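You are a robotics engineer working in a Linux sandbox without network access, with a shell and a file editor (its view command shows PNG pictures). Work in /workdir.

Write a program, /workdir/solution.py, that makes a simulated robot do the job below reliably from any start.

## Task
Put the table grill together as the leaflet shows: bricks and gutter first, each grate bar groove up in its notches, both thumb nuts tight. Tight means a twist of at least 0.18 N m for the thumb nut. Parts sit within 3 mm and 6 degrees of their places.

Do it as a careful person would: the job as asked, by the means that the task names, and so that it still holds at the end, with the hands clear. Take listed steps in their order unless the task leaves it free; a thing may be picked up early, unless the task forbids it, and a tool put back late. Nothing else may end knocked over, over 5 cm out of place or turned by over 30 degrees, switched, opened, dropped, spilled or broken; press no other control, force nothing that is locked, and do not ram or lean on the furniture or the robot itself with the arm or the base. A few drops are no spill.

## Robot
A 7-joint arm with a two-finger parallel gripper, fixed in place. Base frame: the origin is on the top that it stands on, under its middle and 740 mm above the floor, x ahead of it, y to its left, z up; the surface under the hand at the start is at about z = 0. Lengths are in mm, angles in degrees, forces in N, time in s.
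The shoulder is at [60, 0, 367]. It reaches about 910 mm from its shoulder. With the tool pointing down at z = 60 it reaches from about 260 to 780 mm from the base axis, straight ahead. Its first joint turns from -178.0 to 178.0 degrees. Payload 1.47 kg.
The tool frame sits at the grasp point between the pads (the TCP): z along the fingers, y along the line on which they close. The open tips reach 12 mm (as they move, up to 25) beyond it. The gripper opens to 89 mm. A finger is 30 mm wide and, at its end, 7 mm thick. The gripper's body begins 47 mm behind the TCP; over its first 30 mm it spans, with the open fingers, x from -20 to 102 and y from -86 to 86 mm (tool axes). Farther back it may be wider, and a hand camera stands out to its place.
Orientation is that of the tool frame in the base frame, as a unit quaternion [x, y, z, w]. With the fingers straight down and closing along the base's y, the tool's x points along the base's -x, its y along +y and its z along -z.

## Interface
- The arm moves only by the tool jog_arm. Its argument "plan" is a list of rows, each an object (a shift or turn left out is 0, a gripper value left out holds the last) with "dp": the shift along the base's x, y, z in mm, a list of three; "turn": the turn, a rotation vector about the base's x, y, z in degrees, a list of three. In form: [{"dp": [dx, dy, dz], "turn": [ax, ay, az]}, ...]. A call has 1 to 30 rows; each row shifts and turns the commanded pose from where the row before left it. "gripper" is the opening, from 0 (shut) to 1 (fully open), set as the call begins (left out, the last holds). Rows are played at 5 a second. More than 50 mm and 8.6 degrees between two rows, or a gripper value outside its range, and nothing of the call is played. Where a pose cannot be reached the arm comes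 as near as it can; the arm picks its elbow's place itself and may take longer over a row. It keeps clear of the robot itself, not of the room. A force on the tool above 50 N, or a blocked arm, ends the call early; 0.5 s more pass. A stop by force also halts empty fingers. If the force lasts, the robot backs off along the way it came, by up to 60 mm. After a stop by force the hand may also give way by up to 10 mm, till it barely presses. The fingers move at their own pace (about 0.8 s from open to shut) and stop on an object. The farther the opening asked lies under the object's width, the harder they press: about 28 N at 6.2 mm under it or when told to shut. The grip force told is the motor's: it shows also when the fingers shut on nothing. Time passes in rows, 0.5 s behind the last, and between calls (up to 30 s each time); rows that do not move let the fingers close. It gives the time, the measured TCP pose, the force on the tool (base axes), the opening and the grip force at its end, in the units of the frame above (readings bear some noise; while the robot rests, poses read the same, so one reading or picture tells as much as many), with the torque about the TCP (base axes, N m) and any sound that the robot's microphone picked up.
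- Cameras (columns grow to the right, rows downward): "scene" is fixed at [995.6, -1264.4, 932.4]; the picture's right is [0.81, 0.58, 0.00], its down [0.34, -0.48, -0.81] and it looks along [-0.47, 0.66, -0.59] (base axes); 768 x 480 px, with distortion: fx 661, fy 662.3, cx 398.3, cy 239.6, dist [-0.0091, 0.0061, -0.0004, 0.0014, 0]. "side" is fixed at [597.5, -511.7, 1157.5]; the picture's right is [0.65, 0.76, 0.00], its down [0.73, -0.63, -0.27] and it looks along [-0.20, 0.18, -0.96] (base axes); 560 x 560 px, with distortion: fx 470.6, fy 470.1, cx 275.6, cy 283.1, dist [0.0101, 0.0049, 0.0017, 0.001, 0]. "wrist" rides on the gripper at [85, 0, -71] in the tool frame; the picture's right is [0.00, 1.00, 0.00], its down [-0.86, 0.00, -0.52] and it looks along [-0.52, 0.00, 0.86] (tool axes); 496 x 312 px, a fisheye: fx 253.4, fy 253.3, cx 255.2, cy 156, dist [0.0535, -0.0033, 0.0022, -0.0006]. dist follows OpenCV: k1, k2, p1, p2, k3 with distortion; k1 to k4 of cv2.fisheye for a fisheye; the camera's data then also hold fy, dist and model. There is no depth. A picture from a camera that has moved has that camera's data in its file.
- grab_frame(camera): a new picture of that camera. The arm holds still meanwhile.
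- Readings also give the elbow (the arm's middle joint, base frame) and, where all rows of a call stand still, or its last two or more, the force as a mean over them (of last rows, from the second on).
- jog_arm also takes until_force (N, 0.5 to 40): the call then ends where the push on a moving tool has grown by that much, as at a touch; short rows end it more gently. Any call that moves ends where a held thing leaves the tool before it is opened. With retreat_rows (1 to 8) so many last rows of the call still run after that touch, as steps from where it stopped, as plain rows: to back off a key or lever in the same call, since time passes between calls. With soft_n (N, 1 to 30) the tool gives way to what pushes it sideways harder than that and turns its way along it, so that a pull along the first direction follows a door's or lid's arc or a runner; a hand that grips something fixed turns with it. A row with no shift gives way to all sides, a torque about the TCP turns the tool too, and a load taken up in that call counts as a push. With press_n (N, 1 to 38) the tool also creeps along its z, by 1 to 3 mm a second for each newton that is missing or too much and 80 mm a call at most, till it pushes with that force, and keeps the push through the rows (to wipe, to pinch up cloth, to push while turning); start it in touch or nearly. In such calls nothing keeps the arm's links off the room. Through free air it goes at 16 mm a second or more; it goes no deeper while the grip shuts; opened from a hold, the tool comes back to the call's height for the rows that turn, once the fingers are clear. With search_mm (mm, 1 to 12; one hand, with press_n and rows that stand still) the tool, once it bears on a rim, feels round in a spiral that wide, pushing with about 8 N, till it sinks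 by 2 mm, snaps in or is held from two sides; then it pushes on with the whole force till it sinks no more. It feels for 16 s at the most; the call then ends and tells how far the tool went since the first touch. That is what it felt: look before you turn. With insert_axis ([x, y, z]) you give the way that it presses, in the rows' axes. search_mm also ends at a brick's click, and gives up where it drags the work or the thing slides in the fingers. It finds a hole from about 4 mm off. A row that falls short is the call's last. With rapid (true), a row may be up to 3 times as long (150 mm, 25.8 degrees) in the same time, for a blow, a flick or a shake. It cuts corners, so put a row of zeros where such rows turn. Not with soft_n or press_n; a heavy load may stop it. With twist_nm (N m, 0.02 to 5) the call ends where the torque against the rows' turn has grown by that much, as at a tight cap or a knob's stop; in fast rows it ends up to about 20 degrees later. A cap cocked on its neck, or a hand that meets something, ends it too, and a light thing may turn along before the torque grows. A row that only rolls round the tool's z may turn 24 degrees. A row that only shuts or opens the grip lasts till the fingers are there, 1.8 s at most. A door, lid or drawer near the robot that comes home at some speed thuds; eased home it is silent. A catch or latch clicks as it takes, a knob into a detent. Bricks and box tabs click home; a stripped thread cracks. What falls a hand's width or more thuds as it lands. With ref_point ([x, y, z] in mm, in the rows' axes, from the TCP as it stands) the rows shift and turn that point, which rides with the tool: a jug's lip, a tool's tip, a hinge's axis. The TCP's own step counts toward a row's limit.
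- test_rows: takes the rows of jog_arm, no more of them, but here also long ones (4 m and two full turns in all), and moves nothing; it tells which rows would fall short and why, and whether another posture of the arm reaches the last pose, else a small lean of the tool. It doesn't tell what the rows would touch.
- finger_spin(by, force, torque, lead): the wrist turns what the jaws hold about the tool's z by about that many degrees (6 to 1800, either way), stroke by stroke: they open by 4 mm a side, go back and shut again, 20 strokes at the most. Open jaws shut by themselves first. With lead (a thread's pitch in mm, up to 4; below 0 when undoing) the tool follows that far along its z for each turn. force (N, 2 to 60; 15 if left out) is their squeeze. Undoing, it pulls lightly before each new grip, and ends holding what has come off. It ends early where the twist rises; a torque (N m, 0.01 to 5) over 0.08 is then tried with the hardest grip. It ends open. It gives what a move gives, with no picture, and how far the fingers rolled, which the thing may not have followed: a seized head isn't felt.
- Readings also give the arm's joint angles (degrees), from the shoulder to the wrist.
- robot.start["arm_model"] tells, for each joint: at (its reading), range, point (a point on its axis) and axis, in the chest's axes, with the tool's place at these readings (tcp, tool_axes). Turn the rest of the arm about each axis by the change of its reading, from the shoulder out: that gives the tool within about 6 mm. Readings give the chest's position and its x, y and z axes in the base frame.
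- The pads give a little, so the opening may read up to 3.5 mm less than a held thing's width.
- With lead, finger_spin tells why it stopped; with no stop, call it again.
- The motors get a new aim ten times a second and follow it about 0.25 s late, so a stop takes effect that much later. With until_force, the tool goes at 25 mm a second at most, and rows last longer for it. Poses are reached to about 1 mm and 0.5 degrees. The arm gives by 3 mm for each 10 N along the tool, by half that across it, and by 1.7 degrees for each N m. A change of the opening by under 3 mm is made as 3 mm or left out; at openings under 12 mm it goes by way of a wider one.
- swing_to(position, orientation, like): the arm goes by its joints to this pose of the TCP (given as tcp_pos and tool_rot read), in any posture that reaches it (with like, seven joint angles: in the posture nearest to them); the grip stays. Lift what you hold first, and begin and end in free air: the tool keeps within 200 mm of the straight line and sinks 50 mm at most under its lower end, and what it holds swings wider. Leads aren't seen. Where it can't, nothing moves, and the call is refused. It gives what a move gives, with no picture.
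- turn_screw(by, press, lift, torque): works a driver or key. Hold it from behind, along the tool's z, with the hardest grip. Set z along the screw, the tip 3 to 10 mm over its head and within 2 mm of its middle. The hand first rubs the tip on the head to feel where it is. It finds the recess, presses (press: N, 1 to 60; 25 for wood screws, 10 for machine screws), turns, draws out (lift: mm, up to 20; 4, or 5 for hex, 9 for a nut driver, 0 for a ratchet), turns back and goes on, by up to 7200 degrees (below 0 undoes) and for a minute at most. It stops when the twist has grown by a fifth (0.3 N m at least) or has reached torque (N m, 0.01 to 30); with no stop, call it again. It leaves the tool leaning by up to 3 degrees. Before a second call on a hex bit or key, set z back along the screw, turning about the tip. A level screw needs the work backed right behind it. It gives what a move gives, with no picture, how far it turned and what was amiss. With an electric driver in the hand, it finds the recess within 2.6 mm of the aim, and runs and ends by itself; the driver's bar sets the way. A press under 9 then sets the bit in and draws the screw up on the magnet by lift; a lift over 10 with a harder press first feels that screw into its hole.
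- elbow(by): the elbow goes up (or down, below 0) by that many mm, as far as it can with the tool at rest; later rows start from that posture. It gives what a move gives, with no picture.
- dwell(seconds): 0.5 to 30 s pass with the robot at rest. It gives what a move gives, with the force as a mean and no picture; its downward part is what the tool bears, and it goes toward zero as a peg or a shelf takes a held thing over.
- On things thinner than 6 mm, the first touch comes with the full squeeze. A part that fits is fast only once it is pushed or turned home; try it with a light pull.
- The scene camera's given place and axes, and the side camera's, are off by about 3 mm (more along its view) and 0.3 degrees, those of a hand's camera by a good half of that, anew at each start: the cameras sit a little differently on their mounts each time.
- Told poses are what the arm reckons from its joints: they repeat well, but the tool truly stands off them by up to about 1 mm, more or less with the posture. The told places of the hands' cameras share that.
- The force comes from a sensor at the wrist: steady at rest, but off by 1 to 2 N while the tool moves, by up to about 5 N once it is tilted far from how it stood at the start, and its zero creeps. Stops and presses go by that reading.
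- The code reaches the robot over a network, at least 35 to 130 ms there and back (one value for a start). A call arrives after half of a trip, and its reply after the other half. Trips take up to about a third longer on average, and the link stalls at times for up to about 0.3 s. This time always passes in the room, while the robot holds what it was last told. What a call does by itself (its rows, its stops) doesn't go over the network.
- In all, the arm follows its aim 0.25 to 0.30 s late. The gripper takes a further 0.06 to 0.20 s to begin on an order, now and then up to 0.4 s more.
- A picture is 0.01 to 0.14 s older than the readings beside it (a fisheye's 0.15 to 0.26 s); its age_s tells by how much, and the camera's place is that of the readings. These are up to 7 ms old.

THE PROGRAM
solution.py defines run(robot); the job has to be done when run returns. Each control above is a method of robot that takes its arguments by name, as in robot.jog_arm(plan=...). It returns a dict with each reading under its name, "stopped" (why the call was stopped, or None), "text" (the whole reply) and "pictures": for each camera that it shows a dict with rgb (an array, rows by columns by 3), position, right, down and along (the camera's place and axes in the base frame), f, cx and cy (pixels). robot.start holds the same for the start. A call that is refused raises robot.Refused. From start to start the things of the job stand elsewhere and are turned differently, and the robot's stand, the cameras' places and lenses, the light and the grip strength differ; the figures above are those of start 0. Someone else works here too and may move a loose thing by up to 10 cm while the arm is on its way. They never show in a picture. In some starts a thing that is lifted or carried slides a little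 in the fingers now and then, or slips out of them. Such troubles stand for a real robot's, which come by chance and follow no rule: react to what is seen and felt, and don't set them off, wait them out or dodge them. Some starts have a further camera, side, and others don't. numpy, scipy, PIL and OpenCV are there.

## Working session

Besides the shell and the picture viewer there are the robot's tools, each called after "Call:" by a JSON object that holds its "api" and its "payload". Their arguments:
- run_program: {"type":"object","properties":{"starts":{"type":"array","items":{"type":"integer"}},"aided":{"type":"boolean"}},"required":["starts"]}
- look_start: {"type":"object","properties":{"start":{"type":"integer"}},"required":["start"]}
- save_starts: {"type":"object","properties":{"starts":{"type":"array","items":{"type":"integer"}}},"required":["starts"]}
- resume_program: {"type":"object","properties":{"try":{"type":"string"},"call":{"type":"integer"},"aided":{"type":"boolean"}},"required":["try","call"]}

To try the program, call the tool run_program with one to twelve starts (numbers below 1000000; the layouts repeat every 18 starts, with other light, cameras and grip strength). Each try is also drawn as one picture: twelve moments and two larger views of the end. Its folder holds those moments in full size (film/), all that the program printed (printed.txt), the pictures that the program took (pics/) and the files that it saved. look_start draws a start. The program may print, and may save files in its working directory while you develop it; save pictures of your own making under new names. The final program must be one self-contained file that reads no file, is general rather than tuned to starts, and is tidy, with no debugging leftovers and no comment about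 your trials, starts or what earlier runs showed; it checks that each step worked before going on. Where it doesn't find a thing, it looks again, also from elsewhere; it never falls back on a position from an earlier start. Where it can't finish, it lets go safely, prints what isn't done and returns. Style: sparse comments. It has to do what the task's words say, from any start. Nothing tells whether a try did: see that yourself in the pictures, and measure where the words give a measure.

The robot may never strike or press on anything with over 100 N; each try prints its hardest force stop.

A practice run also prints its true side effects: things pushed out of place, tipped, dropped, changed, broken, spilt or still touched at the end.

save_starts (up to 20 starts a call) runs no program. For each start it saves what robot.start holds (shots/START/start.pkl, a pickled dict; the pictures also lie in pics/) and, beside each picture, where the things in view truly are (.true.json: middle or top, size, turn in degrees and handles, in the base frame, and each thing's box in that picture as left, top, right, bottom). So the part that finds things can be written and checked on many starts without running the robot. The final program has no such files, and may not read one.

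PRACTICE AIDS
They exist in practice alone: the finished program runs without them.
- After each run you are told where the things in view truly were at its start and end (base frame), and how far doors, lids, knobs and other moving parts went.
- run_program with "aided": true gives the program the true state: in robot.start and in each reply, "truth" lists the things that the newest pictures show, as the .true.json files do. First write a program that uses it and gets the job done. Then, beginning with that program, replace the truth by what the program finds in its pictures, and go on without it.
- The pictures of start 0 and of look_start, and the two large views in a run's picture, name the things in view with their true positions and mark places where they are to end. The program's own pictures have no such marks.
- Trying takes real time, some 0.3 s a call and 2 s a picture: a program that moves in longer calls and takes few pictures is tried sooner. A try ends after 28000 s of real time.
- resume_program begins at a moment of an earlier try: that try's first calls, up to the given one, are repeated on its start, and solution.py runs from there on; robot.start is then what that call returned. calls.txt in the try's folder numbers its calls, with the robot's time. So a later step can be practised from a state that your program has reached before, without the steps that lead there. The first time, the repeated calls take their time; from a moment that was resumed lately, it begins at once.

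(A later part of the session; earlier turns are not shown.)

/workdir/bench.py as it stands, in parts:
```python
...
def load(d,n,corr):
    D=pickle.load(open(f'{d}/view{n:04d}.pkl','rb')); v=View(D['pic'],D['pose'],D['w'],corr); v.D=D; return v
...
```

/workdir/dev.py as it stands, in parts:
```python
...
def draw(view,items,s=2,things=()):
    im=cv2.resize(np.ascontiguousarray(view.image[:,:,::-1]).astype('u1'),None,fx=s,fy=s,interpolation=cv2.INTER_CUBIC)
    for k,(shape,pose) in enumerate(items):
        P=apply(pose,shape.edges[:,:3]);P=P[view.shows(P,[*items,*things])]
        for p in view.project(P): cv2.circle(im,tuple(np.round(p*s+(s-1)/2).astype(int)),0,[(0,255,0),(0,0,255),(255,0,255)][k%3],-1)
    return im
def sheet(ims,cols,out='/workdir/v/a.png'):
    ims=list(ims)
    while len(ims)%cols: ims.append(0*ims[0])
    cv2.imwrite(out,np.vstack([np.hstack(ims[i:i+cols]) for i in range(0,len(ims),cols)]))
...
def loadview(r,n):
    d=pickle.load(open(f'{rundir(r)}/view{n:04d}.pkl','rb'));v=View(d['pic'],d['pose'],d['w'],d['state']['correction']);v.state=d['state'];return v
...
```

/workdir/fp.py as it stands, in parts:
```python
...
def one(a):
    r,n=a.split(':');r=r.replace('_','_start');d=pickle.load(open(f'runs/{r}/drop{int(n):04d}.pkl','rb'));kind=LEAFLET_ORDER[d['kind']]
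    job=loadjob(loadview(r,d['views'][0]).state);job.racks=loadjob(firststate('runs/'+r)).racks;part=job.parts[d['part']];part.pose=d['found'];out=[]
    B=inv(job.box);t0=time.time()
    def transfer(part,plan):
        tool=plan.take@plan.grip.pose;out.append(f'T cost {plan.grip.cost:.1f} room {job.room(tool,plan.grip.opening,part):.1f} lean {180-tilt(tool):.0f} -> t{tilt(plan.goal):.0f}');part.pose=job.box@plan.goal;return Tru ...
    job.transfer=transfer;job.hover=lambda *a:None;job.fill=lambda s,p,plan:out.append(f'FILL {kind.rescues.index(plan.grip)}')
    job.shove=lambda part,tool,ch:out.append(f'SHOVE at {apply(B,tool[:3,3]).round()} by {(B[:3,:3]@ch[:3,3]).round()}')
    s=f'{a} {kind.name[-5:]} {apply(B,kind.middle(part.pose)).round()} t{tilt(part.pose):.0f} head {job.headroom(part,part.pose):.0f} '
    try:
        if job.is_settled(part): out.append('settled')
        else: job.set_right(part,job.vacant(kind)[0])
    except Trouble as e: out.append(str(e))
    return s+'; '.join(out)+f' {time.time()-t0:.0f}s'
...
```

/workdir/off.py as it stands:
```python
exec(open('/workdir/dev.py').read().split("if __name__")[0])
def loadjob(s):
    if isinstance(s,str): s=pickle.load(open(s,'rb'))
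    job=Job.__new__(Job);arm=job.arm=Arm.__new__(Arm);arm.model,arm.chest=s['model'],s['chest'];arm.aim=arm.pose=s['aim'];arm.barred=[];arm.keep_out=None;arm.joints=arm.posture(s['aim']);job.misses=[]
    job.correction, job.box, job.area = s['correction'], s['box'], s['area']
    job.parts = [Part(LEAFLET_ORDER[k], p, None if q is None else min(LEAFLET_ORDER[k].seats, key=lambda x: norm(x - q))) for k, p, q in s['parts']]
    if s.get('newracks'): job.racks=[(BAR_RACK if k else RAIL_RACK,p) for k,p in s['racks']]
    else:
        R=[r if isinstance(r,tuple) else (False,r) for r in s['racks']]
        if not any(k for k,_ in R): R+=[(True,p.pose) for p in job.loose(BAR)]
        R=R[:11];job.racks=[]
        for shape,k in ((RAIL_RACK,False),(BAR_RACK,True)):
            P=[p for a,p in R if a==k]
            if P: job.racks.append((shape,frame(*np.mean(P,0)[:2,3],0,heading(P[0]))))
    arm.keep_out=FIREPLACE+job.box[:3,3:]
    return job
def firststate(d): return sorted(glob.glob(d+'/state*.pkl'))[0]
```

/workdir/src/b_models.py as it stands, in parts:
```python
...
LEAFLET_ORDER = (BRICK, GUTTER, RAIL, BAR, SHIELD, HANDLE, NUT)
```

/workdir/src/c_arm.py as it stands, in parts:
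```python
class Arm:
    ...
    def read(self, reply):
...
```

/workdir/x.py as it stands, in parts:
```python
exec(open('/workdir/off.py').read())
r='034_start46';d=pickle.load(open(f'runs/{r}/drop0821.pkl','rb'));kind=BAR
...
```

Call:
{"api": "run_program", "payload": {"starts": [48,49,50,51,52,53], "aided": true}}

```text
start 48: the program ran to its end; ended at 1410 s after 653 calls; force stops 0; side effects: tg brick1 was dropped, not set down; tg rail1 was dropped, not set down; tg brick3 was dropped, not set down; tg brick2 was dropped, not set down; picture: runs/038_start48/film.png
truly, at the start (base frame, mm): grill firebox middle [267.0, -361.0, 58.0], turned 101.0 degrees; firebrick middle [468.0, -519.0, 11.0], turned 177.0 degrees; firebrick middle [474.0, -428.0, 11.0], turned -179.0 degrees; firebrick middle [469.0, -335.0, 11.0], turned -172.0 degrees; fat gutter middle [243.0, 25.0, 11.0], turned 179.0 degrees; notched rail middle [309.0, -122.0, 20.0], turned 174.0 degrees; notched rail middle [314.0, -77.0, 20.0], turned 174.0 degrees; wind shield middle [319.0, -32.0, 50.0], turned 174.0 degrees; grate bar middle [399.0, -674.0, 18.0], turned -175.0 degrees; grate bar middle [364.0, -677.0, 18.0], turned -175.0 degrees; grate bar middle [328.0, -680.0, 18.0], turned -175.0 degrees; grate bar middle [292.0, -683.0, 18.0], turned -175.0 degrees; grate bar middle [256.0, -686.0, 18.0], turned -175.0 degrees; grate bar middle [220.0, -689.0, 18.0], turned -175.0 degrees; grate bar middle [184.0, -692.0, 18.0], turned -175.0 degrees; grate bar middle [148.0, -695.0, 18.0], turned -175.0 degrees
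truly, at the end (base frame, mm): grill firebox middle [267.0, -361.0, 58.0], turned 101.0 degrees; firebrick middle [248.0, -365.0, 40.0], turned -79.0 degrees; firebrick middle [261.0, -443.0, 40.0], turned 101.0 degrees; firebrick middle [233.0, -288.0, 40.0], turned -79.0 degrees; fat gutter middle [361.0, -344.0, 57.0], turned 100.0 degrees; notched rail middle [471.0, -421.0, 3.0], turned 110.0 degrees; notched rail middle [314.0, -76.0, 21.0], turned 173.0 degrees; wind shield middle [319.0, -31.0, 50.0], turned 173.0 degrees; grate bar middle [399.0, -674.0, 18.0], turned -175.0 degrees; grate bar middle [364.0, -677.0, 18.0], turned -175.0 degrees; grate bar middle [328.0, -680.0, 18.0], turned -175.0 degrees; grate bar middle [292.0, -683.0, 18.0], turned -175.0 degrees; grate bar middle [256.0, -686.0, 18.0], turned -175.0 degrees; grate bar middle [220.0, -689.0, 18.0], turned -175.0 degrees; grate bar middle [184.0, -692.0, 18.0], turned -175.0 degrees; grate bar middle [148.0, -695.0, 18.0], turned -175.0 degrees
ind.name} could not be set right")
<run_path>.Trouble: a fallen notched rail could not be set right

[0, 0, 2, 8, 1, 2, 2]

start 49: the program ran to its end; ended at 1078 s after 512 calls; force stops 0; side effects: none; picture: runs/038_start49/film.png
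truly, at the start (base frame, mm): grill firebox middle [274.0, -320.0, 58.0], turned 89.0 degrees; firebrick middle [462.0, -479.0, 11.0], turned -173.0 degrees; firebrick middle [486.0, -388.0, 11.0], turned 174.0 degrees; firebrick middle [470.0, -287.0, 11.0], turned -169.0 degrees; fat gutter middle [274.0, 118.0, 11.0], turned 178.0 degrees; notched rail middle [320.0, -79.0, 20.0], turned 171.0 degrees; notched rail middle [327.0, -34.0, 20.0], turned 171.0 degrees; wind shield middle [334.0, 11.0, 50.0], turned 171.0 degrees; grate bar middle [496.0, -637.0, 18.0], turned -179.0 degrees; grate bar middle [460.0, -638.0, 18.0], turned -179.0 degrees; grate bar middle [424.0, -639.0, 18.0], turned -179.0 degrees; grate bar middle [388.0, -640.0, 18.0], turned -179.0 degrees; grate bar middle [352.0, -641.0, 18.0], turned -179.0 degrees; grate bar middle [316.0, -642.0, 18.0], turned -179.0 degrees; grate bar middle [280.0, -643.0, 18.0], turned -179.0 degrees; grate bar middle [244.0, -644.0, 18.0], turned -179.0 degrees
truly, at the end (base frame, mm): grill firebox middle [274.0, -320.0, 58.0], turned 89.0 degrees; firebrick middle [254.0, -318.0, 40.0], turned -91.0 degrees; firebrick middle [252.0, -398.0, 40.0], turned 89.0 degrees; firebrick middle [256.0, -240.0, 40.0], turned -91.0 degrees; fat gutter middle [371.0, -323.0, 57.0], turned 89.0 degrees; notched rail middle [320.0, -78.0, 21.0], turned 171.0 degrees; notched rail middle [440.0, -241.0, 3.0], turned 145.0 degrees; wind shield middle [334.0, 11.0, 50.0], turned 171.0 degrees; grate bar middle [496.0, -637.0, 18.0], turned -179.0 degrees; grate bar middle [460.0, -638.0, 18.0], turned -179.0 degrees; grate bar middle [424.0, -639.0, 18.0], turned -179.0 degrees; grate bar middle [388.0, -640.0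, 18.0], turned -179.0 degrees; grate bar middle [352.0, -641.0, 18.0], turned -179.0 degrees; grate bar middle [316.0, -642.0, 18.0], turned -179.0 degrees; grate bar middle [280.0, -643.0, 18.0], turned -179.0 degrees; grate bar middle [244.0, -644.0, 18.0], turned -179.0 degrees
e it cannot be taken up")
<run_path>.Trouble: a notched rail has fallen where it cannot be taken up

[0, 0, 2, 8, 1, 2, 2]

start 50: the program ran to its end; ended at 788 s after 406 calls; force stops 0; side effects: none; picture: runs/038_start50/film.png
truly, at the start (base frame, mm): grill firebox middle [278.0, -290.0, 58.0], turned 88.0 degrees; firebrick middle [492.0, -469.0, 11.0], turned 177.0 degrees; firebrick middle [483.0, -368.0, 11.0], turned -177.0 degrees; firebrick middle [461.0, -290.0, 11.0], turned -175.0 degrees; fat gutter middle [281.0, 89.0, 11.0], turned -179.0 degrees; notched rail middle [267.0, -59.0, 20.0], turned 177.0 degrees; notched rail middle [269.0, -14.0, 20.0], turned 177.0 degrees; wind shield middle [271.0, 32.0, 50.0], turned 177.0 degrees; grate bar middle [397.0, -586.0, 18.0], turned -176.0 degrees; grate bar middle [361.0, -588.0, 18.0], turned -176.0 degrees; grate bar middle [325.0, -591.0, 18.0], turned -176.0 degrees; grate bar middle [289.0, -593.0, 18.0], turned -176.0 degrees; grate bar middle [253.0, -596.0, 18.0], turned -176.0 degrees; grate bar middle [217.0, -598.0, 18.0], turned -176.0 degrees; grate bar middle [181.0, -601.0, 18.0], turned -176.0 degrees; grate bar middle [145.0, -603.0, 18.0], turned -176.0 degrees
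truly, at the end (base frame, mm): grill firebox middle [278.0, -290.0, 58.0], turned 88.0 degrees; firebrick middle [258.0, -289.0, 40.0], turned -91.0 degrees; firebrick middle [255.0, -369.0, 40.0], turned 89.0 degrees; firebrick middle [260.0, -211.0, 40.0], turned 89.0 degrees; fat gutter middle [374.0, -293.0, 57.0], turned -91.0 degrees; notched rail middle [323.0, -292.0, 79.0], turned 88.0 degrees; notched rail middle [233.0, -289.0, 79.0], turned 88.0 degrees; wind shield middle [271.0, 32.0, 50.0], turned 177.0 degrees; grate bar middle [397.0, -586.0, 18.0], turned -176.0 degrees; grate bar middle [361.0, -588.0, 18.0], turned -176.0 degrees; grate bar middle [325.0, -591.0, 18.0], turned -176.0 degrees; grate bar middle [289.0, -593.0, 18.0], turned -176.0 degrees; grate bar middle [253.0, -596.0, 18.0], turned -176.0 degrees; grate bar middle [217.0, -598.0, 18.0], turned -176.0 degrees; grate bar middle [181.0, -601.0, 18.0], turned -176.0 degrees; grate bar middle [145.0, -603.0, 18.0], turned -176.0 degrees
[0, 0, 0, 8, 1, 2, 2]

start 51: the program ran to its end; ended at 2295 s after 1015 calls; force stops 0; side effects: none; picture: runs/038_start51/film.png
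truly, at the start (base frame, mm): grill firebox middle [255.0, -345.0, 58.0], turned 89.0 degrees; firebrick middle [458.0, -508.0, 11.0], turned 178.0 degrees; firebrick middle [491.0, -425.0, 11.0], turned -172.0 degrees; firebrick middle [436.0, -343.0, 11.0], turned 166.0 degrees; fat gutter middle [345.0, 49.0, 11.0], turned -178.0 degrees; notched rail middle [303.0, -113.0, 20.0], turned -177.0 degrees; notched rail middle [300.0, -68.0, 20.0], turned -177.0 degrees; wind shield middle [298.0, -22.0, 50.0], turned -177.0 degrees; grate bar middle [428.0, -695.0, 18.0], turned 169.0 degrees; grate bar middle [392.0, -688.0, 18.0], turned 169.0 degrees; grate bar middle [357.0, -681.0, 18.0], turned 169.0 degrees; grate bar middle [322.0, -674.0, 18.0], turned 169.0 degrees; grate bar middle [286.0, -667.0, 18.0], turned 169.0 degrees; grate bar middle [251.0, -661.0, 18.0], turned 169.0 degrees; grate bar middle [216.0, -654.0, 18.0], turned 169.0 degrees; grate bar middle [180.0, -647.0, 18.0], turned 169.0 degrees
truly, at the end (base frame, mm): grill firebox middle [255.0, -345.0, 58.0], turned 89.0 degrees; firebrick middle [234.0, -346.0, 40.0], turned 89.0 degrees; firebrick middle [232.0, -423.0, 40.0], turned 89.0 degrees; firebrick middle [236.0, -270.0, 44.0], turned 88.0 degrees; fat gutter middle [351.0, -348.0, 57.0], turned 88.0 degrees; notched rail middle [298.0, -145.0, 21.0], turned 176.0 degrees; notched rail middle [300.0, -346.0, 79.0], turned -91.0 degrees; wind shield middle [300.0, -56.0, 50.0], turned 176.0 degrees; grate bar middle [428.0, -695.0, 18.0], turned 169.0 degrees; grate bar middle [392.0, -688.0, 18.0], turned 169.0 degrees; grate bar middle [357.0, -681.0, 18.0], turned 169.0 degrees; grate bar middle [322.0, -674.0, 18.0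], turned 169.0 degrees; grate bar middle [286.0, -667.0, 18.0], turned 169.0 degrees; grate bar middle [251.0, -661.0, 18.0], turned 169.0 degrees; grate bar middle [216.0, -654.0, 18.0], turned 169.0 degrees; grate bar middle [180.0, -647.0, 18.0], turned 169.0 degrees
kind.name} could not be put in place")
<run_path>.Trouble: a notched rail could not be put in place

[0, 0, 1, 8, 1, 2, 2]

start 52: the program ran to its end; ended at 877 s after 462 calls; force stops 0; side effects: none; picture: runs/038_start52/film.png
truly, at the start (base frame, mm): grill firebox middle [258.0, -308.0, 58.0], turned 85.0 degrees; firebrick middle [479.0, -471.0, 11.0], turned 175.0 degrees; firebrick middle [464.0, -384.0, 11.0], turned 160.0 degrees; firebrick middle [486.0, -290.0, 11.0], turned 178.0 degrees; fat gutter middle [274.0, 100.0, 11.0], turned -172.0 degrees; notched rail middle [329.0, -67.0, 20.0], turned 179.0 degrees; notched rail middle [330.0, -22.0, 20.0], turned 179.0 degrees; wind shield middle [330.0, 23.0, 50.0], turned 179.0 degrees; grate bar middle [402.0, -619.0, 18.0], turned -180.0 degrees; grate bar middle [366.0, -619.0, 18.0], turned -180.0 degrees; grate bar middle [330.0, -620.0, 18.0], turned -180.0 degrees; grate bar middle [294.0, -620.0, 18.0], turned -180.0 degrees; grate bar middle [258.0, -620.0, 18.0], turned -180.0 degrees; grate bar middle [222.0, -620.0, 18.0], turned -180.0 degrees; grate bar middle [186.0, -621.0, 18.0], turned -180.0 degrees; grate bar middle [150.0, -621.0, 18.0], turned -180.0 degrees
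truly, at the end (base frame, mm): grill firebox middle [258.0, -308.0, 58.0], turned 85.0 degrees; firebrick middle [238.0, -306.0, 40.0], turned -94.0 degrees; firebrick middle [232.0, -385.0, 40.0], turned 86.0 degrees; firebrick middle [244.0, -228.0, 40.0], turned -95.0 degrees; fat gutter middle [355.0, -315.0, 57.0], turned -95.0 degrees; notched rail middle [303.0, -312.0, 79.0], turned 85.0 degrees; notched rail middle [213.0, -304.0, 79.0], turned 85.0 degrees; wind shield middle [330.0, 23.0, 50.0], turned 179.0 degrees; grate bar middle [402.0, -619.0, 18.0], turned -180.0 degrees; grate bar middle [366.0, -619.0, 18.0], turned -180.0 degrees; grate bar middle [330.0, -620.0, 18.0], turned -180.0 degrees; grate bar middle [294.0, -620.0, 18.0], turned -180.0 degrees; grate bar middle [258.0, -620.0, 18.0], turned -180.0 degrees; grate bar middle [222.0, -620.0, 18.0], turned -180.0 degrees; grate bar middle [186.0, -621.0, 18.0], turned -180.0 degrees; grate bar middle [150.0, -621.0, 18.0], turned -180.0 degrees
[0, 0, 0, 8, 1, 2, 2]

start 53: the program ran to its end; ended at 772 s after 368 calls; force stops 0; side effects: none; picture: runs/038_start53/film.png
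truly, at the start (base frame, mm): grill firebox middle [275.0, -308.0, 58.0], turned 95.0 degrees; firebrick middle [487.0, -475.0, 11.0], turned 173.0 degrees; firebrick middle [462.0, -384.0, 11.0], turned 170.0 degrees; firebrick middle [488.0, -284.0, 11.0], turned -173.0 degrees; fat gutter middle [303.0, 95.0, 11.0], turned 174.0 degrees; notched rail middle [293.0, -68.0, 20.0], turned -178.0 degrees; notched rail middle [291.0, -23.0, 20.0], turned -178.0 degrees; wind shield middle [290.0, 23.0, 50.0], turned -178.0 degrees; grate bar middle [398.0, -613.0, 18.0], turned -174.0 degrees; grate bar middle [362.0, -617.0, 18.0], turned -174.0 degrees; grate bar middle [326.0, -621.0, 18.0], turned -174.0 degrees; grate bar middle [290.0, -625.0, 18.0], turned -174.0 degrees; grate bar middle [255.0, -629.0, 18.0], turned -174.0 degrees; grate bar middle [219.0, -632.0, 18.0], turned -174.0 degrees; grate bar middle [183.0, -636.0, 18.0], turned -174.0 degrees; grate bar middle [147.0, -640.0, 18.0], turned -174.0 degrees
truly, at the end (base frame, mm): grill firebox middle [275.0, -308.0, 58.0], turned 95.0 degrees; firebrick middle [255.0, -310.0, 40.0], turned -85.0 degrees; firebrick middle [261.0, -388.0, 40.0], turned 95.0 degrees; firebrick middle [248.0, -232.0, 40.0], turned -85.0 degrees; fat gutter middle [371.0, -301.0, 57.0], turned 95.0 degrees; notched rail middle [320.0, -305.0, 79.0], turned -85.0 degrees; notched rail middle [230.0, -312.0, 79.0], turned -85.0 degrees; wind shield middle [290.0, 23.0, 50.0], turned -178.0 degrees; grate bar middle [398.0, -613.0, 18.0], turned -174.0 degrees; grate bar middle [362.0, -617.0, 18.0], turned -174.0 degrees; grate bar middle [326.0, -621.0, 18.0], turned -174.0 degrees; grate bar middle [290.0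, -625.0, 18.0], turned -174.0 degrees; grate bar middle [255.0, -629.0, 18.0], turned -174.0 degrees; grate bar middle [219.0, -632.0, 18.0], turned -174.0 degrees; grate bar middle [183.0, -636.0, 18.0], turned -174.0 degrees; grate bar middle [147.0, -640.0, 18.0], turned -174.0 degrees
[0, 0, 0, 8, 1, 2, 2]
```

```bash
cd /workdir; python dr.py 038 | cut -c1-300
```

```text
038_start48
  ok  <F0.00> 37:firebrick S(468,-518,10,t0)
  ok  <F0.89> 83:firebrick S(270,-447,48,t2) T S(468,-435,11,t1)
  ok  <F0.00> 158:firebrick S(468,-332,11,t0)
  XX  <F0.39> 237:rail S(331,-176,3,t91) S <slip> S D S D S D S D S D S D S D S D S D S D S D S D S D S <slip> END <run_path>.Trouble: a fallen notched rail could not be set right
038_start49
  ok  <F0.85> 40:firebrick S(291,-332,47,t9) T S(455,-479,11,t0)
  ok  <F0.85> 143:firebrick S(301,-259,51,t27) T S(424,-298,10,t0)
  ok  <F0.09> 218:gutter S(332,77,12,t2)
  XX  <F0.60> 264:rail S(373,-168,6,t92) S D S D S D S(403,-222,4,t90)? D S D S(406,-208,4,t88)? D S S S S S S END n_path>.Trouble: a notched rail has fallen where it cannot be taken up
038_start50
  ok  <F0.71> 37:firebrick S(255,-360,46,t6) S T S(459,-448,11,t0)
  ok  <F0.98> 122:firebrick S(264,-374,48,t2) T S(460,-404,10,t0)
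  ok  <F0.61> 220:gutter S(489,-165,30,t57)? S 244:gutter S D S
  ok  <F1.00> 318:rail S(323,-291,79,t0)
  ok  <F0.40> 370:rail S(315,-120,91,t5)
038_start51
  ok  <F0.00> 37:firebrick S(453,-511,10,t0)
  ok  <F0.95> 83:firebrick S(235,-426,45,t9) T S(435,-462,11,t1)
  XX  <F0.93> 169:firebrick REF REF S(191,-190,38,t76)? s S(218,-207,30,t80)? S(301,-100,27,t49)? t s s S(324,99,38,t74)? S(417,99,39,t73)? t s S(386,109,32,t62)? s S(451,90,43,t68)? S(375,113,30,t80)? t S(382,106,36,t85)? s S(284,94,39,t77)? s*3 S(555,-40,39,
  ok  <slip> 463:gutter REF REF S(346,53,11,t3)
  ok  <F0.84> 529:rail S(313,-322,79,t11)? S(330,-329,72,t140)? D S(335,-355,74,t125)? s s S(319,-318,80,t169)? S(315,-301,83,t168)? D S(320,-296,87,t125)? D S D S D S(324,-302,92,t135)? D s S(310,-319,79,t148)? S
  XX  797:rail S(298,-146,20,t4) S 821:rail S 835:rail S 849:rail S 863:rail S 877:rail S 891:rail S 905:rail S 919:rail S 933:rail S 947:rail S 961:rail S 975:rail S 989:rail S 1003:rail S END <run_path>.Trouble: a notched rail could not be put in place
038_start52
  ok  <F0.83> 37:firebrick S(282,-350,44,t12) T S(465,-480,10,t1)
  ok  <slip> 111:firebrick S(460,-403,10,t1) S
  ok  <F1.00> 192:gutter S(353,-317,64,t33) T S(406,-338,12,t90) T T S(441,-342,11,t0) <slip> 291:gutter S
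  ok  <F0.18> 370:rail S(334,-72,31,t8)
038_start53
  ok  <F0.05> 83:firebrick S(476,-285,11,t0)
  ok  <F0.94> 129:gutter S(367,-277,44,t89) T S(424,-270,120,t90) REF T S(430,-361,11,t1)
  ok  <F0.82> 238:rail S(331,-265,90,t67)
  ok  <F0.46> 285:rail S(355,-116,15,t94) S T S(429,-361,3,t89)
failed, ok [4, 23]
```

```bash
cd /workdir && grep -E "REFUSED|SIGHT|discover|settle |FELL|swing_to" runs/038_start51/log.txt | awk '/FELL 169/{c=1} c' | head -22 | cut -c1-215 | sed -E 's/ w=.* J=/ J=/'; cat > vw.py <<'E'
"""vw.py run:call ... : the whole views of sightings with the found pose"""
exec(open('/workdir/off.py').read())
ims=[]
for a in sys.argv[1:]:
    r,n=a.split(':');r=r.replace('_','_start');d=pickle.load(open(f'runs/{r}/drop{int(n):04d}.pkl','rb'));kind=LEAFLET_ORDER[d['kind']]
    row=[draw(loadview(r,k),[(kind.shape,d['found'])] if d['found'] is not False else [],1) for k in d['views']]
    ims+=row+[0*row[0]]*(3-len(row))
sheet(ims,3)
E
ls runs/038_start51 | grep drop | head -3
```

```text
FELL 169 firebrick from [ 248. -274.  158.]
REFUSED 171 swing_to [ 171. -206.  259.] [-61. -47.   0. 166.  -0.  61.  55.] it found no way there; nothing moved
    #172 t=333.6 swing_to 0 {} p=[228.8, -260.6, 235.7] J=[-56 -24  -1 157   0  47  37] 
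    #173 t=334.6 swing_to 0 {} p=[208.9, -242.7, 235.9] J=[-58 -30   0 161   0  49  43] 
    #174 t=335.7 swing_to 0 {} p=[189.0, -225.0, 249.9] J=[-60 -39   0 164   0  55  48] 
REFUSED 175 swing_to [ 171. -206.  259.] [-61. -47.   0. 166.  -0.  61.  55.] it found no way there; nothing moved
    #176 t=338.2 swing_to 0 {} p=[372.9, -239.3, 222.8] J=[-23  -4   1 144 -50  50 123] 
    #179 t=340.9 swing_to 0 {} p=[265.7, -221.7, 234.5] J=[-37 -30   0 164 -28  44  92] 
    #182 t=344.0 swing_to 0 {} p=[441.4, -250.1, 219.8] J=[-18  11   2 129 -56  59 132] 
  discover [0.67 0.6  0.58 0.58 0.57]
  settle 0.42
SIGHT firebrick True [178, 181, 184] [ 190.7 -190.    37.9] h 150 tilt 76 y_z -0.11 true ([236.0, -270.0, 44.0], 88.0, 7)
    #186 t=361.2 swing_to 0 {} p=[350.7, -163.5, 195.9] J=[ -34   10    0  128    8   72 -170] 
    #189 t=369.8 swing_to 0 {} p=[161.3, -321.0, 197.4] J=[-62   7  -5 131  -8  69 166] 
    #192 t=378.5 swing_to 0 {} p=[201.6, -244.6, 203.7] J=[ -57   -9   -6  147    5   61 -168] 
  discover [0.67 0.62 0.61 0.57 0.52 0.51 0.5  0.49 0.47]
  settle 0.22
SIGHT firebrick False [188, 191, 194] [ 190.7 -190.    37.9] h 150 tilt 76 y_z -0.11 true ([236.0, -270.0, 44.0], 88.0, 7)
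    #196 t=389.6 swing_to 0 {} p=[276.7, -345.0, 240.0] J=[ -55    5   -6  124    6   65 -165] 
    #199 t=393.4 swing_to 0 {} p=[501.6, -312.4, 229.6] J=[ -42   35    1   83   15   82 -148] 
    #202 t=396.8 swing_to 0 {} p=[389.0, -328.7, 233.5] J=[ -47   19   -3  107   11   72 -156] 
  discover [0.59 0.57 0.57 0.56 0.53]
drop0047.pkl
drop0093.pkl
drop0122.pkl
```

```bash
cd /workdir && ls && wc -l src/*.py && cat src/a_geometry.py src/b_models.py
```

```text
ba.py
base.py
bench.pkl
bench.py
bench_old.pkl
bias.py
boxF.pkl
boxfit.pkl
boxfit_old.pkl
cal.pkl
cand.pkl
cand.py
cp.py
dbox.py
dd.py
dev.py
dimfit.py
disc.pkl
disc2.pkl
dr.py
e1.py
e2.py
e3.py
e4.py
e5.py
ed.py
ev.py
fg.py
final_032.py
fp.py
geo.py
ghosts.pkl
ghosts.py
he0.npy
ih.py
ih2.py
ins.py
lg.py
mk.sh
mkf.sh
mkx.sh
mont.py
off.py
pics
pl.py
rect.py
runs
se.pkl
se.py
se.txt
seg.py
shots
sl.pkl
sl.py
slides.py
sm.py
solution.py
src
src_old020
src_old023
src_old025
src_old027
src_old028
src_old030
src_old031
src_old032
src_old037
start0
sv.py
t.py
t2.py
t3.py
tgt.npy
tr.py
up.py
v
v1.py
vd.py
vw.py
x.py
   175 src/a_geometry.py
   254 src/b_models.py
   123 src/c_arm.py
   221 src/d_vision.py
   196 src/d_wfallen.py
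   709 src/e_job.py
    14 src/f_run.py
    23 src/p_drag.py
   183 src/t_debug.py
    16 src/t_survey.py
     8 src/x1.py
  1922 total
"""Assembles the table grill, guided by the wrist camera and the wrist's force sensor."""
import contextlib
import copy
import functools
import itertools
from dataclasses import dataclass
from typing import Callable

import cv2
import numpy as np
from scipy.spatial.transform import Rotation

inv = np.linalg.inv
norm = np.linalg.norm


class Trouble(Exception):
    """A step cannot be done."""


class Lost(Trouble):
    """The held part has left the fingers."""


class Barred(Trouble):
    """The arm has no way to a pose."""


# Poses are 4 x 4 matrices, in mm and degrees.

def rigid(position, rotation):
    pose = np.tile(np.eye(4), np.shape(rotation)[:-2] + (1, 1))
    pose[..., :3, :3], pose[..., :3, 3] = rotation, position
    return pose


def frame(x=0.0, y=0.0, z=0.0, yaw=0.0, pitch=0.0, roll=0.0):
    return rigid((x, y, z), Rotation.from_euler("ZYX", (yaw, pitch, roll), degrees=True).as_matrix())


def downward(x, y, z, yaw, pitch=0.0, roll=0.0):
    """Tool pose with its camera side toward yaw; pitch swings the fingers to that side."""
    return frame(x, y, z, yaw, roll=180) @ frame(pitch=pitch, roll=roll)


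def from_vector(vector):
    return rigid(vector[..., :3], Rotation.from_rotvec(vector[..., 3:], degrees=True).as_matrix())


def to_vector(pose):
    return np.r_[pose[:3, 3], Rotation.from_matrix(pose[:3, :3]).as_rotvec(degrees=True)]


def difference(start, end):
    """Shift and turn from one pose to another, along the base's axes."""
    return to_vector(rigid(end[:3, 3] - start[:3, 3], end[:3, :3] @ start[:3, :3].T))


def apply(pose, points):
    return np.asarray(points, float) @ pose[:3, :3].T + pose[:3, 3]


def raised(pose, height):
    return frame(z=height) @ pose


def shift(length, bearing):
    return frame(*apply(frame(yaw=bearing), (length, 0, 0)))


def heading(pose):
    return np.degrees(np.arctan2(pose[1, 0], pose[0, 0]))


def tilt(pose):
    return np.degrees(np.arccos(np.clip(pose[2, 2], -1, 1)))


def wrap(angle):
    return (angle + 180) % 360 - 180


def cuboids(*rows, mirror=""):
    """Cuboids from rows (x0, x1, y0, y1, z0, z1), with their mirror images in the named axes."""
    boxes = np.array(rows, float).reshape(-1, 3, 2)
    for axis in map("xyz".index, mirror):
        images = boxes.copy()
        images[:, axis] = -boxes[:, axis, ::-1]
        boxes = np.unique(np.vstack([boxes, images]), axis=0)
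    return boxes


def distance(points, boxes):
    """Signed distance of each point from a union of cuboids."""
    out = np.abs(points[:, None] - boxes.mean(2)) - np.diff(boxes)[..., 0] / 2
    return (norm(np.maximum(out, 0), axis=2) + np.minimum(out.max(2), 0)).min(1)


def blocked(points, eye, boxes):
    """Which points are hidden from the eye by the cuboids."""
    rays = eye - points
    rays[np.abs(rays) < 1e-6] = 1e-6
    cuts = (boxes + (0.06, -0.06) - points[:, None, :, None]) / rays[:, None, :, None]
    enter, leave = cuts.min(3).max(2), cuts.max(3).min(2)
    return ((leave > enter) & (leave > 0) & (enter < 1)).any(1)


def line(start, end, step=2.5):
    """Rows of (point, direction) along a straight edge."""
    start, span = np.array(start, float), np.subtract(end, start)
    count = max(2, round(norm(span) / step))
    points = start + span * (np.arange(count)[:, None] + 0.5) / count
    return np.c_[points, np.tile(span / norm(span), (count, 1))]


def circle(x, z, radius, count):
    angles = np.linspace(0, 2 * np.pi, count, endpoint=False)
    cos, sin, zero = np.cos(angles), np.sin(angles), np.zeros(count)
    return np.c_[x + radius * cos, radius * sin, z + zero, -sin, cos, zero]


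def outline(boxes, step=2.5):
    """Rows of (point, direction) along the convex edges of a union of cuboids."""
    rows = []
    for box, axis, (i, j) in itertools.product(boxes, range(3), itertools.product((0, 1), repeat=2)):
        if box[axis, 1] - box[axis, 0] < 5:
            continue
        b, c = (axis + 1) % 3, (axis + 2) % 3
        ends = np.zeros((2, 3))
        ends[:, axis], ends[:, b], ends[:, c] = box[axis], box[b, i], box[c, j]
        edge = line(*ends, step)
        around = [p * np.eye(3)[b] + q * np.eye(3)[c] for p in (-0.1, 0.1) for q in (-0.1, 0.1)]
        filled = sum(distance(edge[:, :3] + shift, boxes) < 0 for shift in around)
        rows.append(edge[filled == 1])
    return np.vstack(rows)


class Shape:
    """A solid of cuboids and the edges that pictures show of it; `core` is what hides those."""

    def __init__(self, solid, edges=None, core=None):
        self.solid = solid
        self.core = solid if core is None else core
        self.edges = edges
        self.footprint = (self.core if self.core.any() else solid) * [[1], [1], [0]] + [[0, 0], [0, 0], [-99, 99]]
        self.skin = np.vstack([outline(solid, 5)[:, :3], solid.mean(2)])
        self.bounds = np.stack([solid[:, :, 0].min(0), solid[:, :, 1].max(0)], 1)[None]
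        self.corners = np.array(list(itertools.product(*self.bounds[0])))

    def showing(self, edges):
        other = copy.copy(self)
        other.edges = edges
        return other

    def bottom(self, pose):
        return apply(pose, self.skin)[:, 2].min()

    def cover(self):
        """Points that lie within the shape as seen from above, and points just around it."""
        x, y = np.meshgrid(*(np.arange(low - 10, high + 10.1, 2) for low, high in self.bounds[0, :2]))
        points = np.c_[x.ravel(), y.ravel(), np.zeros(x.size)]
        depth = distance(points, self.footprint)
        return points[depth < -0.9], points[(depth > 3.9) & (depth < 10)]


def gap(shape, pose, other, other_pose, limit=15.0):
    """Distance between two shapes, up to the limit."""
    least = limit
    for a, b, between in ((shape, other, inv(other_pose) @ pose), (other, shape, inv(pose) @ other_pose)):
        points = apply(between, a.skin)
        points = points[distance(points, b.bounds) < limit]
        if len(points):
            least = min(least, distance(points, b.solid).min())
    return least


FULL_OPENING = 88.8
STRAIGHTEST_ELBOW = 35
CAMERA_PLACE = (85, 0, -71)
WRIST = (0, 0, -270)


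def tips(opening):
    """How far the finger tips stand beyond the TCP."""
    return np.sqrt(55 ** 2 - (opening / 2 - 9) ** 2) - 29.9


@functools.cache
def hand(opening):
    y, z = opening / 2, tips(opening)
    fingers = cuboids((-15.5, 15.5, y, y + 7, z - 38, z), (-8.5, 8.5, y, y + 13.5, z - 38, z - 8),
                      (-15, 15, y + 1, y + 18, z - 53, z - 38), (-14.5, 14.5, y / 2, y + 33, z - 68, z - 50),
                      (-7, 7, y + 26, y + 53, z - 90, z - 62), (-24, 33, -53, 53, -110, -47), mirror="y")
    rest = cuboids((-58, -30, -18, 18, -122, -80), (66, 114, -16, 16, -102, -64), (-40, 66, -45, 45, -180, -100))
    return Shape(np.vstack([fingers, rest]), core=fingers + (-1.5, 1.5))


def firebox():
    """x runs from ear to ear and y toward the back wall; the origin is on the table."""
    body = cuboids((126.3, 130, -85, 85, 26, 78), (126.3, 130, -85, -69, 78, 100), (126.3, 130, -61, 21, 78, 100),
                   (126.3, 130, 29, 85, 78, 100), (-126.3, 126.3, 81, 85, 26, 100), (-126.3, 126.3, -85, -81, 26, 74),
                   (-126.3, 126.3, -81, 81, 26, 29.5), (130, 178, -50, 50, 73, 76),
                   (-120.5, 120.5, 28.2, 30.7, 29.5, 35), (-120.5, 120.5, -30.7, -28.2, 29.5, 35),
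                   (38.3, 40.9, -28.2, 28.2, 29.5, 35), (118, 120.5, -28.2, 28.2, 29.5, 35),
                   (100, 124, -132.8, -85, 43, 46), (121.2, 124, -130, -101.8, 46, 58),
                   (100, 124, -132.8, -130, 46, 58), (100, 124, -101.8, -99, 46, 58),
                   (96.5, 111.2, 90, 92.5, 62, 96), (111.2, 114.4, 85, 92.5, 62, 99.5), mirror="x")
    pegs = cuboids((161, 167, -3, 3, 76, 116), (161.5, 166.5, 32.5, 37.5, 76, 89), mirror="xy")
    return Shape(np.vstack([body, pegs]), outline(body, 4))


def rail():
    teeth = [(x - 6, x + 6, -3, 3, 20, 29) for x in (0, 30, 60, 90)]
    solid = cuboids((-125, 125, -3, 3, 0, 14), (-135, 135, -3, 3, 14, 20), (114, 135, -3, 3, 20, 29), *teeth,
                    mirror="x")
    return Shape(solid, outline(solid))


def block(length, width, height):
    solid = cuboids((-length / 2, length / 2, -width / 2, width / 2, 0, height))
    return Shape(solid, outline(solid))


def rack(*rows):
    solid = cuboids(*rows, mirror="xy")
    return Shape(solid, outline(solid, 4))


def handle():
    shape = block(110, 24, 24)
    shape.edges = np.vstack([shape.edges] + [circle(x, 24, 3.65, 10) for x in (-35, 0, 35)])
    return shape


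def nut():
    solid = cuboids((-13, 13, -5, 5, 0, 16), (-5, 5, -13, 13, 0, 16), (-10.5, 10.5, -10.5, 10.5, 0, 16))
    return Shape(solid, np.vstack([circle(0, 16, 13, 32), circle(0, 16, 3.5, 12)]), core=cuboids((0, 0, 0, 0, 0, 0)))


def gutter():
    solid = cuboids((-120, 120, -13, 13, 0, 1.5), (-120, 120, 10.5, 13, 0, 22), (117.5, 120, -13, 13, 0, 22),
                    mirror="xy")
    hull = block(240, 26, 22)
    return Shape(solid, hull.edges, core=hull.solid)


def shield():
    solid = cuboids((-110, 110, -1.5, 1.5, 0, 80), (-110, 110, -4, 4, 80, 88))
    caps = np.vstack([circle(x, 85, 3.3, 20) for x in (-106.3, 106.3)])
    rim = [line((-106, y, 85), (106, y, 85)) for y in (-3.3, 3.3)] + [caps[np.abs(caps[:, 0]) > 107.5]]
    return Shape(solid, np.vstack(rim), core=cuboids((-109, 109, -1.5, 1.5, 0, 80), (-107, 107, -3, 3, 80, 85)))


def bar():
    solid = cuboids((-95, 95, -8, 8, 0, 16), (-41, 41, -3, 3, -5, 0))
    core = cuboids((-95, 95, -8, 8, 0, 8), (-95, 95, 7, 8, 8, 16), mirror="y")
    edges = outline(solid[:1])
    grooves = [line((x, 0, 9), (x, y, 16), 1.5) for x in (-95, 95) for y in (-6.2, 6.2)]
    return Shape(solid, np.vstack([edges[(edges[:, 4] == 0) | (edges[:, 2] == 0)], *grooves]), core)


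def ramp(value, low, high):
    return np.clip((value - low) / (high - low), 0, 1)


def creamy(red, green, blue):
    return ramp((green - blue) / (green + blue), 0.02, 0.06)


def golden(red, green, blue):
    return ramp((green - blue) / (green + blue), 0.1, 0.2)


def reddish(red, green, blue):
    return ramp((red - green) / (red + green), 0.02, 0.07) * ramp((red - blue) / (red + blue), 0, 0.04)


def dark(red, green, blue):
    return 1 - blue / 255


def silvery(red, green, blue):
    return ramp(np.abs((red - blue) / (red + blue) + 0.02), 0.11, 0.05) * ramp(red, 40, 200)


class Grip:
    """Where the shut finger tips meet on a part. `pose` is the tool's to the part, `held` the part's to the tool.

    A grip with a `lie` is given in that frame, and is meant for a part that has fallen.
    """

    def __init__(self, width, spare, tip, yaw=0, pitch=0, roll=0, cost=0, lie=None):
        base, aside = np.eye(4) if lie is None else lie, 1.5 * np.sign(tip[1]) * (yaw == 0)
        self.pose = base @ frame(y=aside) @ downward(*tip, yaw, pitch, roll) @ frame(z=-tips(width))
        self.held = frame(z=tips(width)) @ inv(base @ downward(*tip, yaw, pitch))
        self.width, self.opening, self.release = width, min(round(width + spare, 1), 88), width + min(spare, 7)
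        self.cost, self.lie = cost, lie


def tugs(width, places, sides=(0,)):
    return [Grip(width, 10, (x, y, 4 + 15.5 * np.sin(np.radians(pitch))), pitch=pitch, cost=pitch / 10 + abs(x) / 40)
            for x in places for y in sides for pitch in (0, 30, 60)]


def teeth_grips():
    """Grips by which a leaning or flat rail can be taken up and held upright."""
    grips = [Grip(72, 10, (0, 0, 21.4), yaw, lie=np.eye(4)) for yaw in (90, -90)]
    for yaw, pitch in itertools.product((90, -90), (25, 32, 40)):
        angle = np.radians(pitch)
        y, z = 15.5 * np.cos(angle) - 2, 20.7 + 5 * np.tan(angle) - 15.5 * np.sin(angle)
        grips.append(Grip(72, 8, (0, y * np.sign(yaw), z), yaw, -pitch, lie=np.eye(4)))
    return grips


@dataclass(eq=False)
class Kind:
    """A sort of part. Its frame is at the middle of its underside, with x along its length."""

    name: str
    shape: Shape
    levels: tuple  # heights of the edges to search for
    colour: Callable
    merit: float  # what the search's score and the share of matching edges have to reach together
    rest: float  # height at which it waits
    seats: list  # poses in the firebox's frame
    entry: float  # it can catch from this far above its seat
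    slack: float  # and is past all catches at this height
    grips: list
    tugs: list = ()  # grips for drawing it out from under something
    turns: tuple = (0, 180)
    play: tuple = ()  # how far it may sit off in the fingers, along and about the tool's axes
    hollows: range = ()  # places along its length where its top is hollow
    marks: np.ndarray = None  # edges that tell which side is up
    blanks: np.ndarray = None  # lines beside those that show no edge
    rescues: list = ()  # grips by which it goes from a fall straight to its seat
    reversible: bool = False

    @property
    def size(self):
        return self.shape.bounds[0, :, 1] * (2, 2, 1)

    def middle(self, pose):
        return apply(pose, (0, 0, self.size[2] / 2))

    def rolled(self, pose, angle):
        return pose @ frame(z=self.size[2] / 2, roll=angle) @ frame(z=-self.size[2] / 2)

    def twins(self, pose):
        """The poses, turned about its upright axis, in which it looks the same as in this one."""
        return [pose @ frame(yaw=yaw) for yaw in self.turns]

    def lies(self):
        """For each way to lay it down, the frame at the middle of what is then its underside, and its size there."""
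        turns, (low, high) = Rotation.create_group("O").as_matrix().round(), self.shape.bounds[0].T
        return [(rigid((low + high) / 2, turn) @ frame(z=-size[2] / 2), size)
                for turn, size in zip(turns, (high - low) @ np.abs(turns))]

    def topside(self, pose):
        """The lie that is nearest to level in this pose, with x along its length, and its size."""
        return min(((lie, size) for lie, size in self.lies if size[0] >= size[1]), key=lambda each: tilt(pose @ each[0]))

    def fetching_grips(self):
        grips = []
        for lie, (length, width, height) in self.lies:
            leans = ((0, 0), (20, 0), (40, 0), (0, -20), (0, 20))
            for share, (pitch, roll), (depth, spare) in itertools.product((0, -0.15, 0.15, -0.3, 0.3), leans,
                                                                          ((14, 16), (14, 10), (9, 10))):
                z = max(height - depth, 1.2) + 15.5 * np.sin(np.radians(pitch))
                cost = abs(share) * length / 10 + (pitch + 3 * abs(roll)) / 20 + (30 - depth - spare) / 4
                if width < 78:
                    grips.append(Grip(width, spare + abs(roll) * depth / 30, (share * length, 0, z), 0, pitch, roll,
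                                      cost + (width > length), lie))
        return grips

    def tipping_grips(self):
        """Grips that hold it both lying and stood on its end."""
        return [Grip(width, spare, (min(12, length / 2 - 13), 0, max(13, height - 6)), 0, 50, 0, (22 - spare) / 5, lie)
                for lie, (length, width, height) in self.lies if width < 78 and length > 1.5 * height
                for spare in (22, 12)]


@dataclass(eq=False)
class Part:
    kind: Kind
    pose: np.ndarray
    seat: np.ndarray = None
    held: np.ndarray = None
    insertions: int = 0


FIREBOX = firebox()
FIREBOX_TOP = FIREBOX.showing(FIREBOX.edges[FIREBOX.edges[:, 2] > 40])
ROBOT_FOOT = Shape(cuboids((-140, 139, -128, 140, 71, 103)))
RAIL_RACK = rack((-82, 82, -61.5, 61.5, 0, 6), (58, 82, 3.5, 41.5, 6, 25), (58, 82, 48.5, 61.5, 6, 25))
BAR_RACK = rack((56, 74, -150, 150, 0, 12), (-56, 56, 128, 147, 0, 8))
# The fireplace's face and its crank, from the firebox's place along the base's axes.
FIREPLACE = cuboids((-400, 700, 485, 700, 0, 1000), (120, 165, 395, 485, 450, 490))

BRICK = Kind("firebrick", block(74, 54, 22), (22,), creamy, 1.9, 0,
             [frame(x, 0, 29.5) for x in (0, -79.4, 79.4)], 5.5, 2.8,
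             [Grip(54, spare, (0, 0, height), cost=(12 - spare + height - 10) / 4)
              for spare in (12, 7) for height in (10, 14.5)], tugs(54, (0, -20, -35, 20, 35)),
             play=(1, 0.3, 2, 0.1, 0.2, 0.3), reversible=True)
GUTTER = Kind("fat gutter", gutter(), (22,), silvery, 1.8, 0, [frame(0, -116, 46)], 12, 6,
              [Grip(2.5, 10, (0, side * 11.75, 9), roll=roll, cost=abs(roll) / 3)
               for side in (-1, 1) for roll in (0, -5, 5)], tugs(2.5, (-45, -90, 45, 90), (-11.75, 11.75)),
              hollows=range(-104, 105, 8),
              marks=np.vstack([line((-117, y, z), (117, y, z)) for y in (-10.3, 10.3) for z in (1.7, 22)]))
RAIL = Kind("notched rail", rail(), (29, 20), golden, 1.35, 6, [frame(0, y, 64) for y in (-65, 25)], 22, 6,
            [Grip(72, 8, (0, 0, 21.4), yaw=90)], play=(0, 0.3, 2, 0.5, 0.1, 0.5), rescues=teeth_grips())
BAR = Kind("grate bar", bar(), (16,), silvery, 1.6, 12, [frame(x, -20, 84, 90) for x in range(-105, 106, 30)], 9, 2.5,
           [Grip(16, 10, (0, 0, z), pitch=pitch, cost=pitch / 5) for z, pitch in ((8.5, 0), (10, 15), (12.5, 30))],
           hollows=range(-87, 88, 6),
           marks=np.vstack([line((-38, y, -5), (38, y, -5)) for y in (-3, 3)]),
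           blanks=np.vstack([line((x, y, -5), (1.8 * x, y, -5)) for x in (-46, 46) for y in (-3, 3)]))
SHIELD = Kind("wind shield", shield(), (85,), silvery, 1.85, 6, [frame(0, 87.5, 65)], 35, 6,
              [Grip(8, 14, (x, 0, 70), cost=abs(x) / 4) for x in (0, -30, 30)],
              rescues=[Grip(8, 20, (x, 0, 70), cost=abs(x) / 4, lie=np.eye(4)) for x in (0, -30, 30)])
HANDLE = Kind("handle", handle(), (24,), reddish, 1.9, 0, [frame(x, 0, 76, 90) for x in (-163.5, 163.5)], 40, 6,
              [Grip(24, spare, (0, 0, 9), cost=(14 - spare) / 4) for spare in (14, 7)], tugs(24, (0, -25, -45, 25, 45)),
              play=(1, 0.3, 1, 0.1, 0.2, 0.3), hollows=range(-35, 36, 35), reversible=True)
NUT = Kind("thumb nut", nut(), (16,), creamy, 2.1, 0, [frame(x, 0, 100) for x in (-163.5, 163.5)], 16, 9,
           [Grip(25.5, spare, (0, 0, 4), cost=(13 - spare) / 4) for spare in (13, 8)], tugs(25.5, (-8, 0, 8)),
           tuple(range(0, 360, 30)), play=(0, 0.3, 0.5, 0.1, 0.2, 0.3), reversible=True)
LEAFLET_ORDER = (BRICK, GUTTER, RAIL, BAR, SHIELD, HANDLE, NUT)
```

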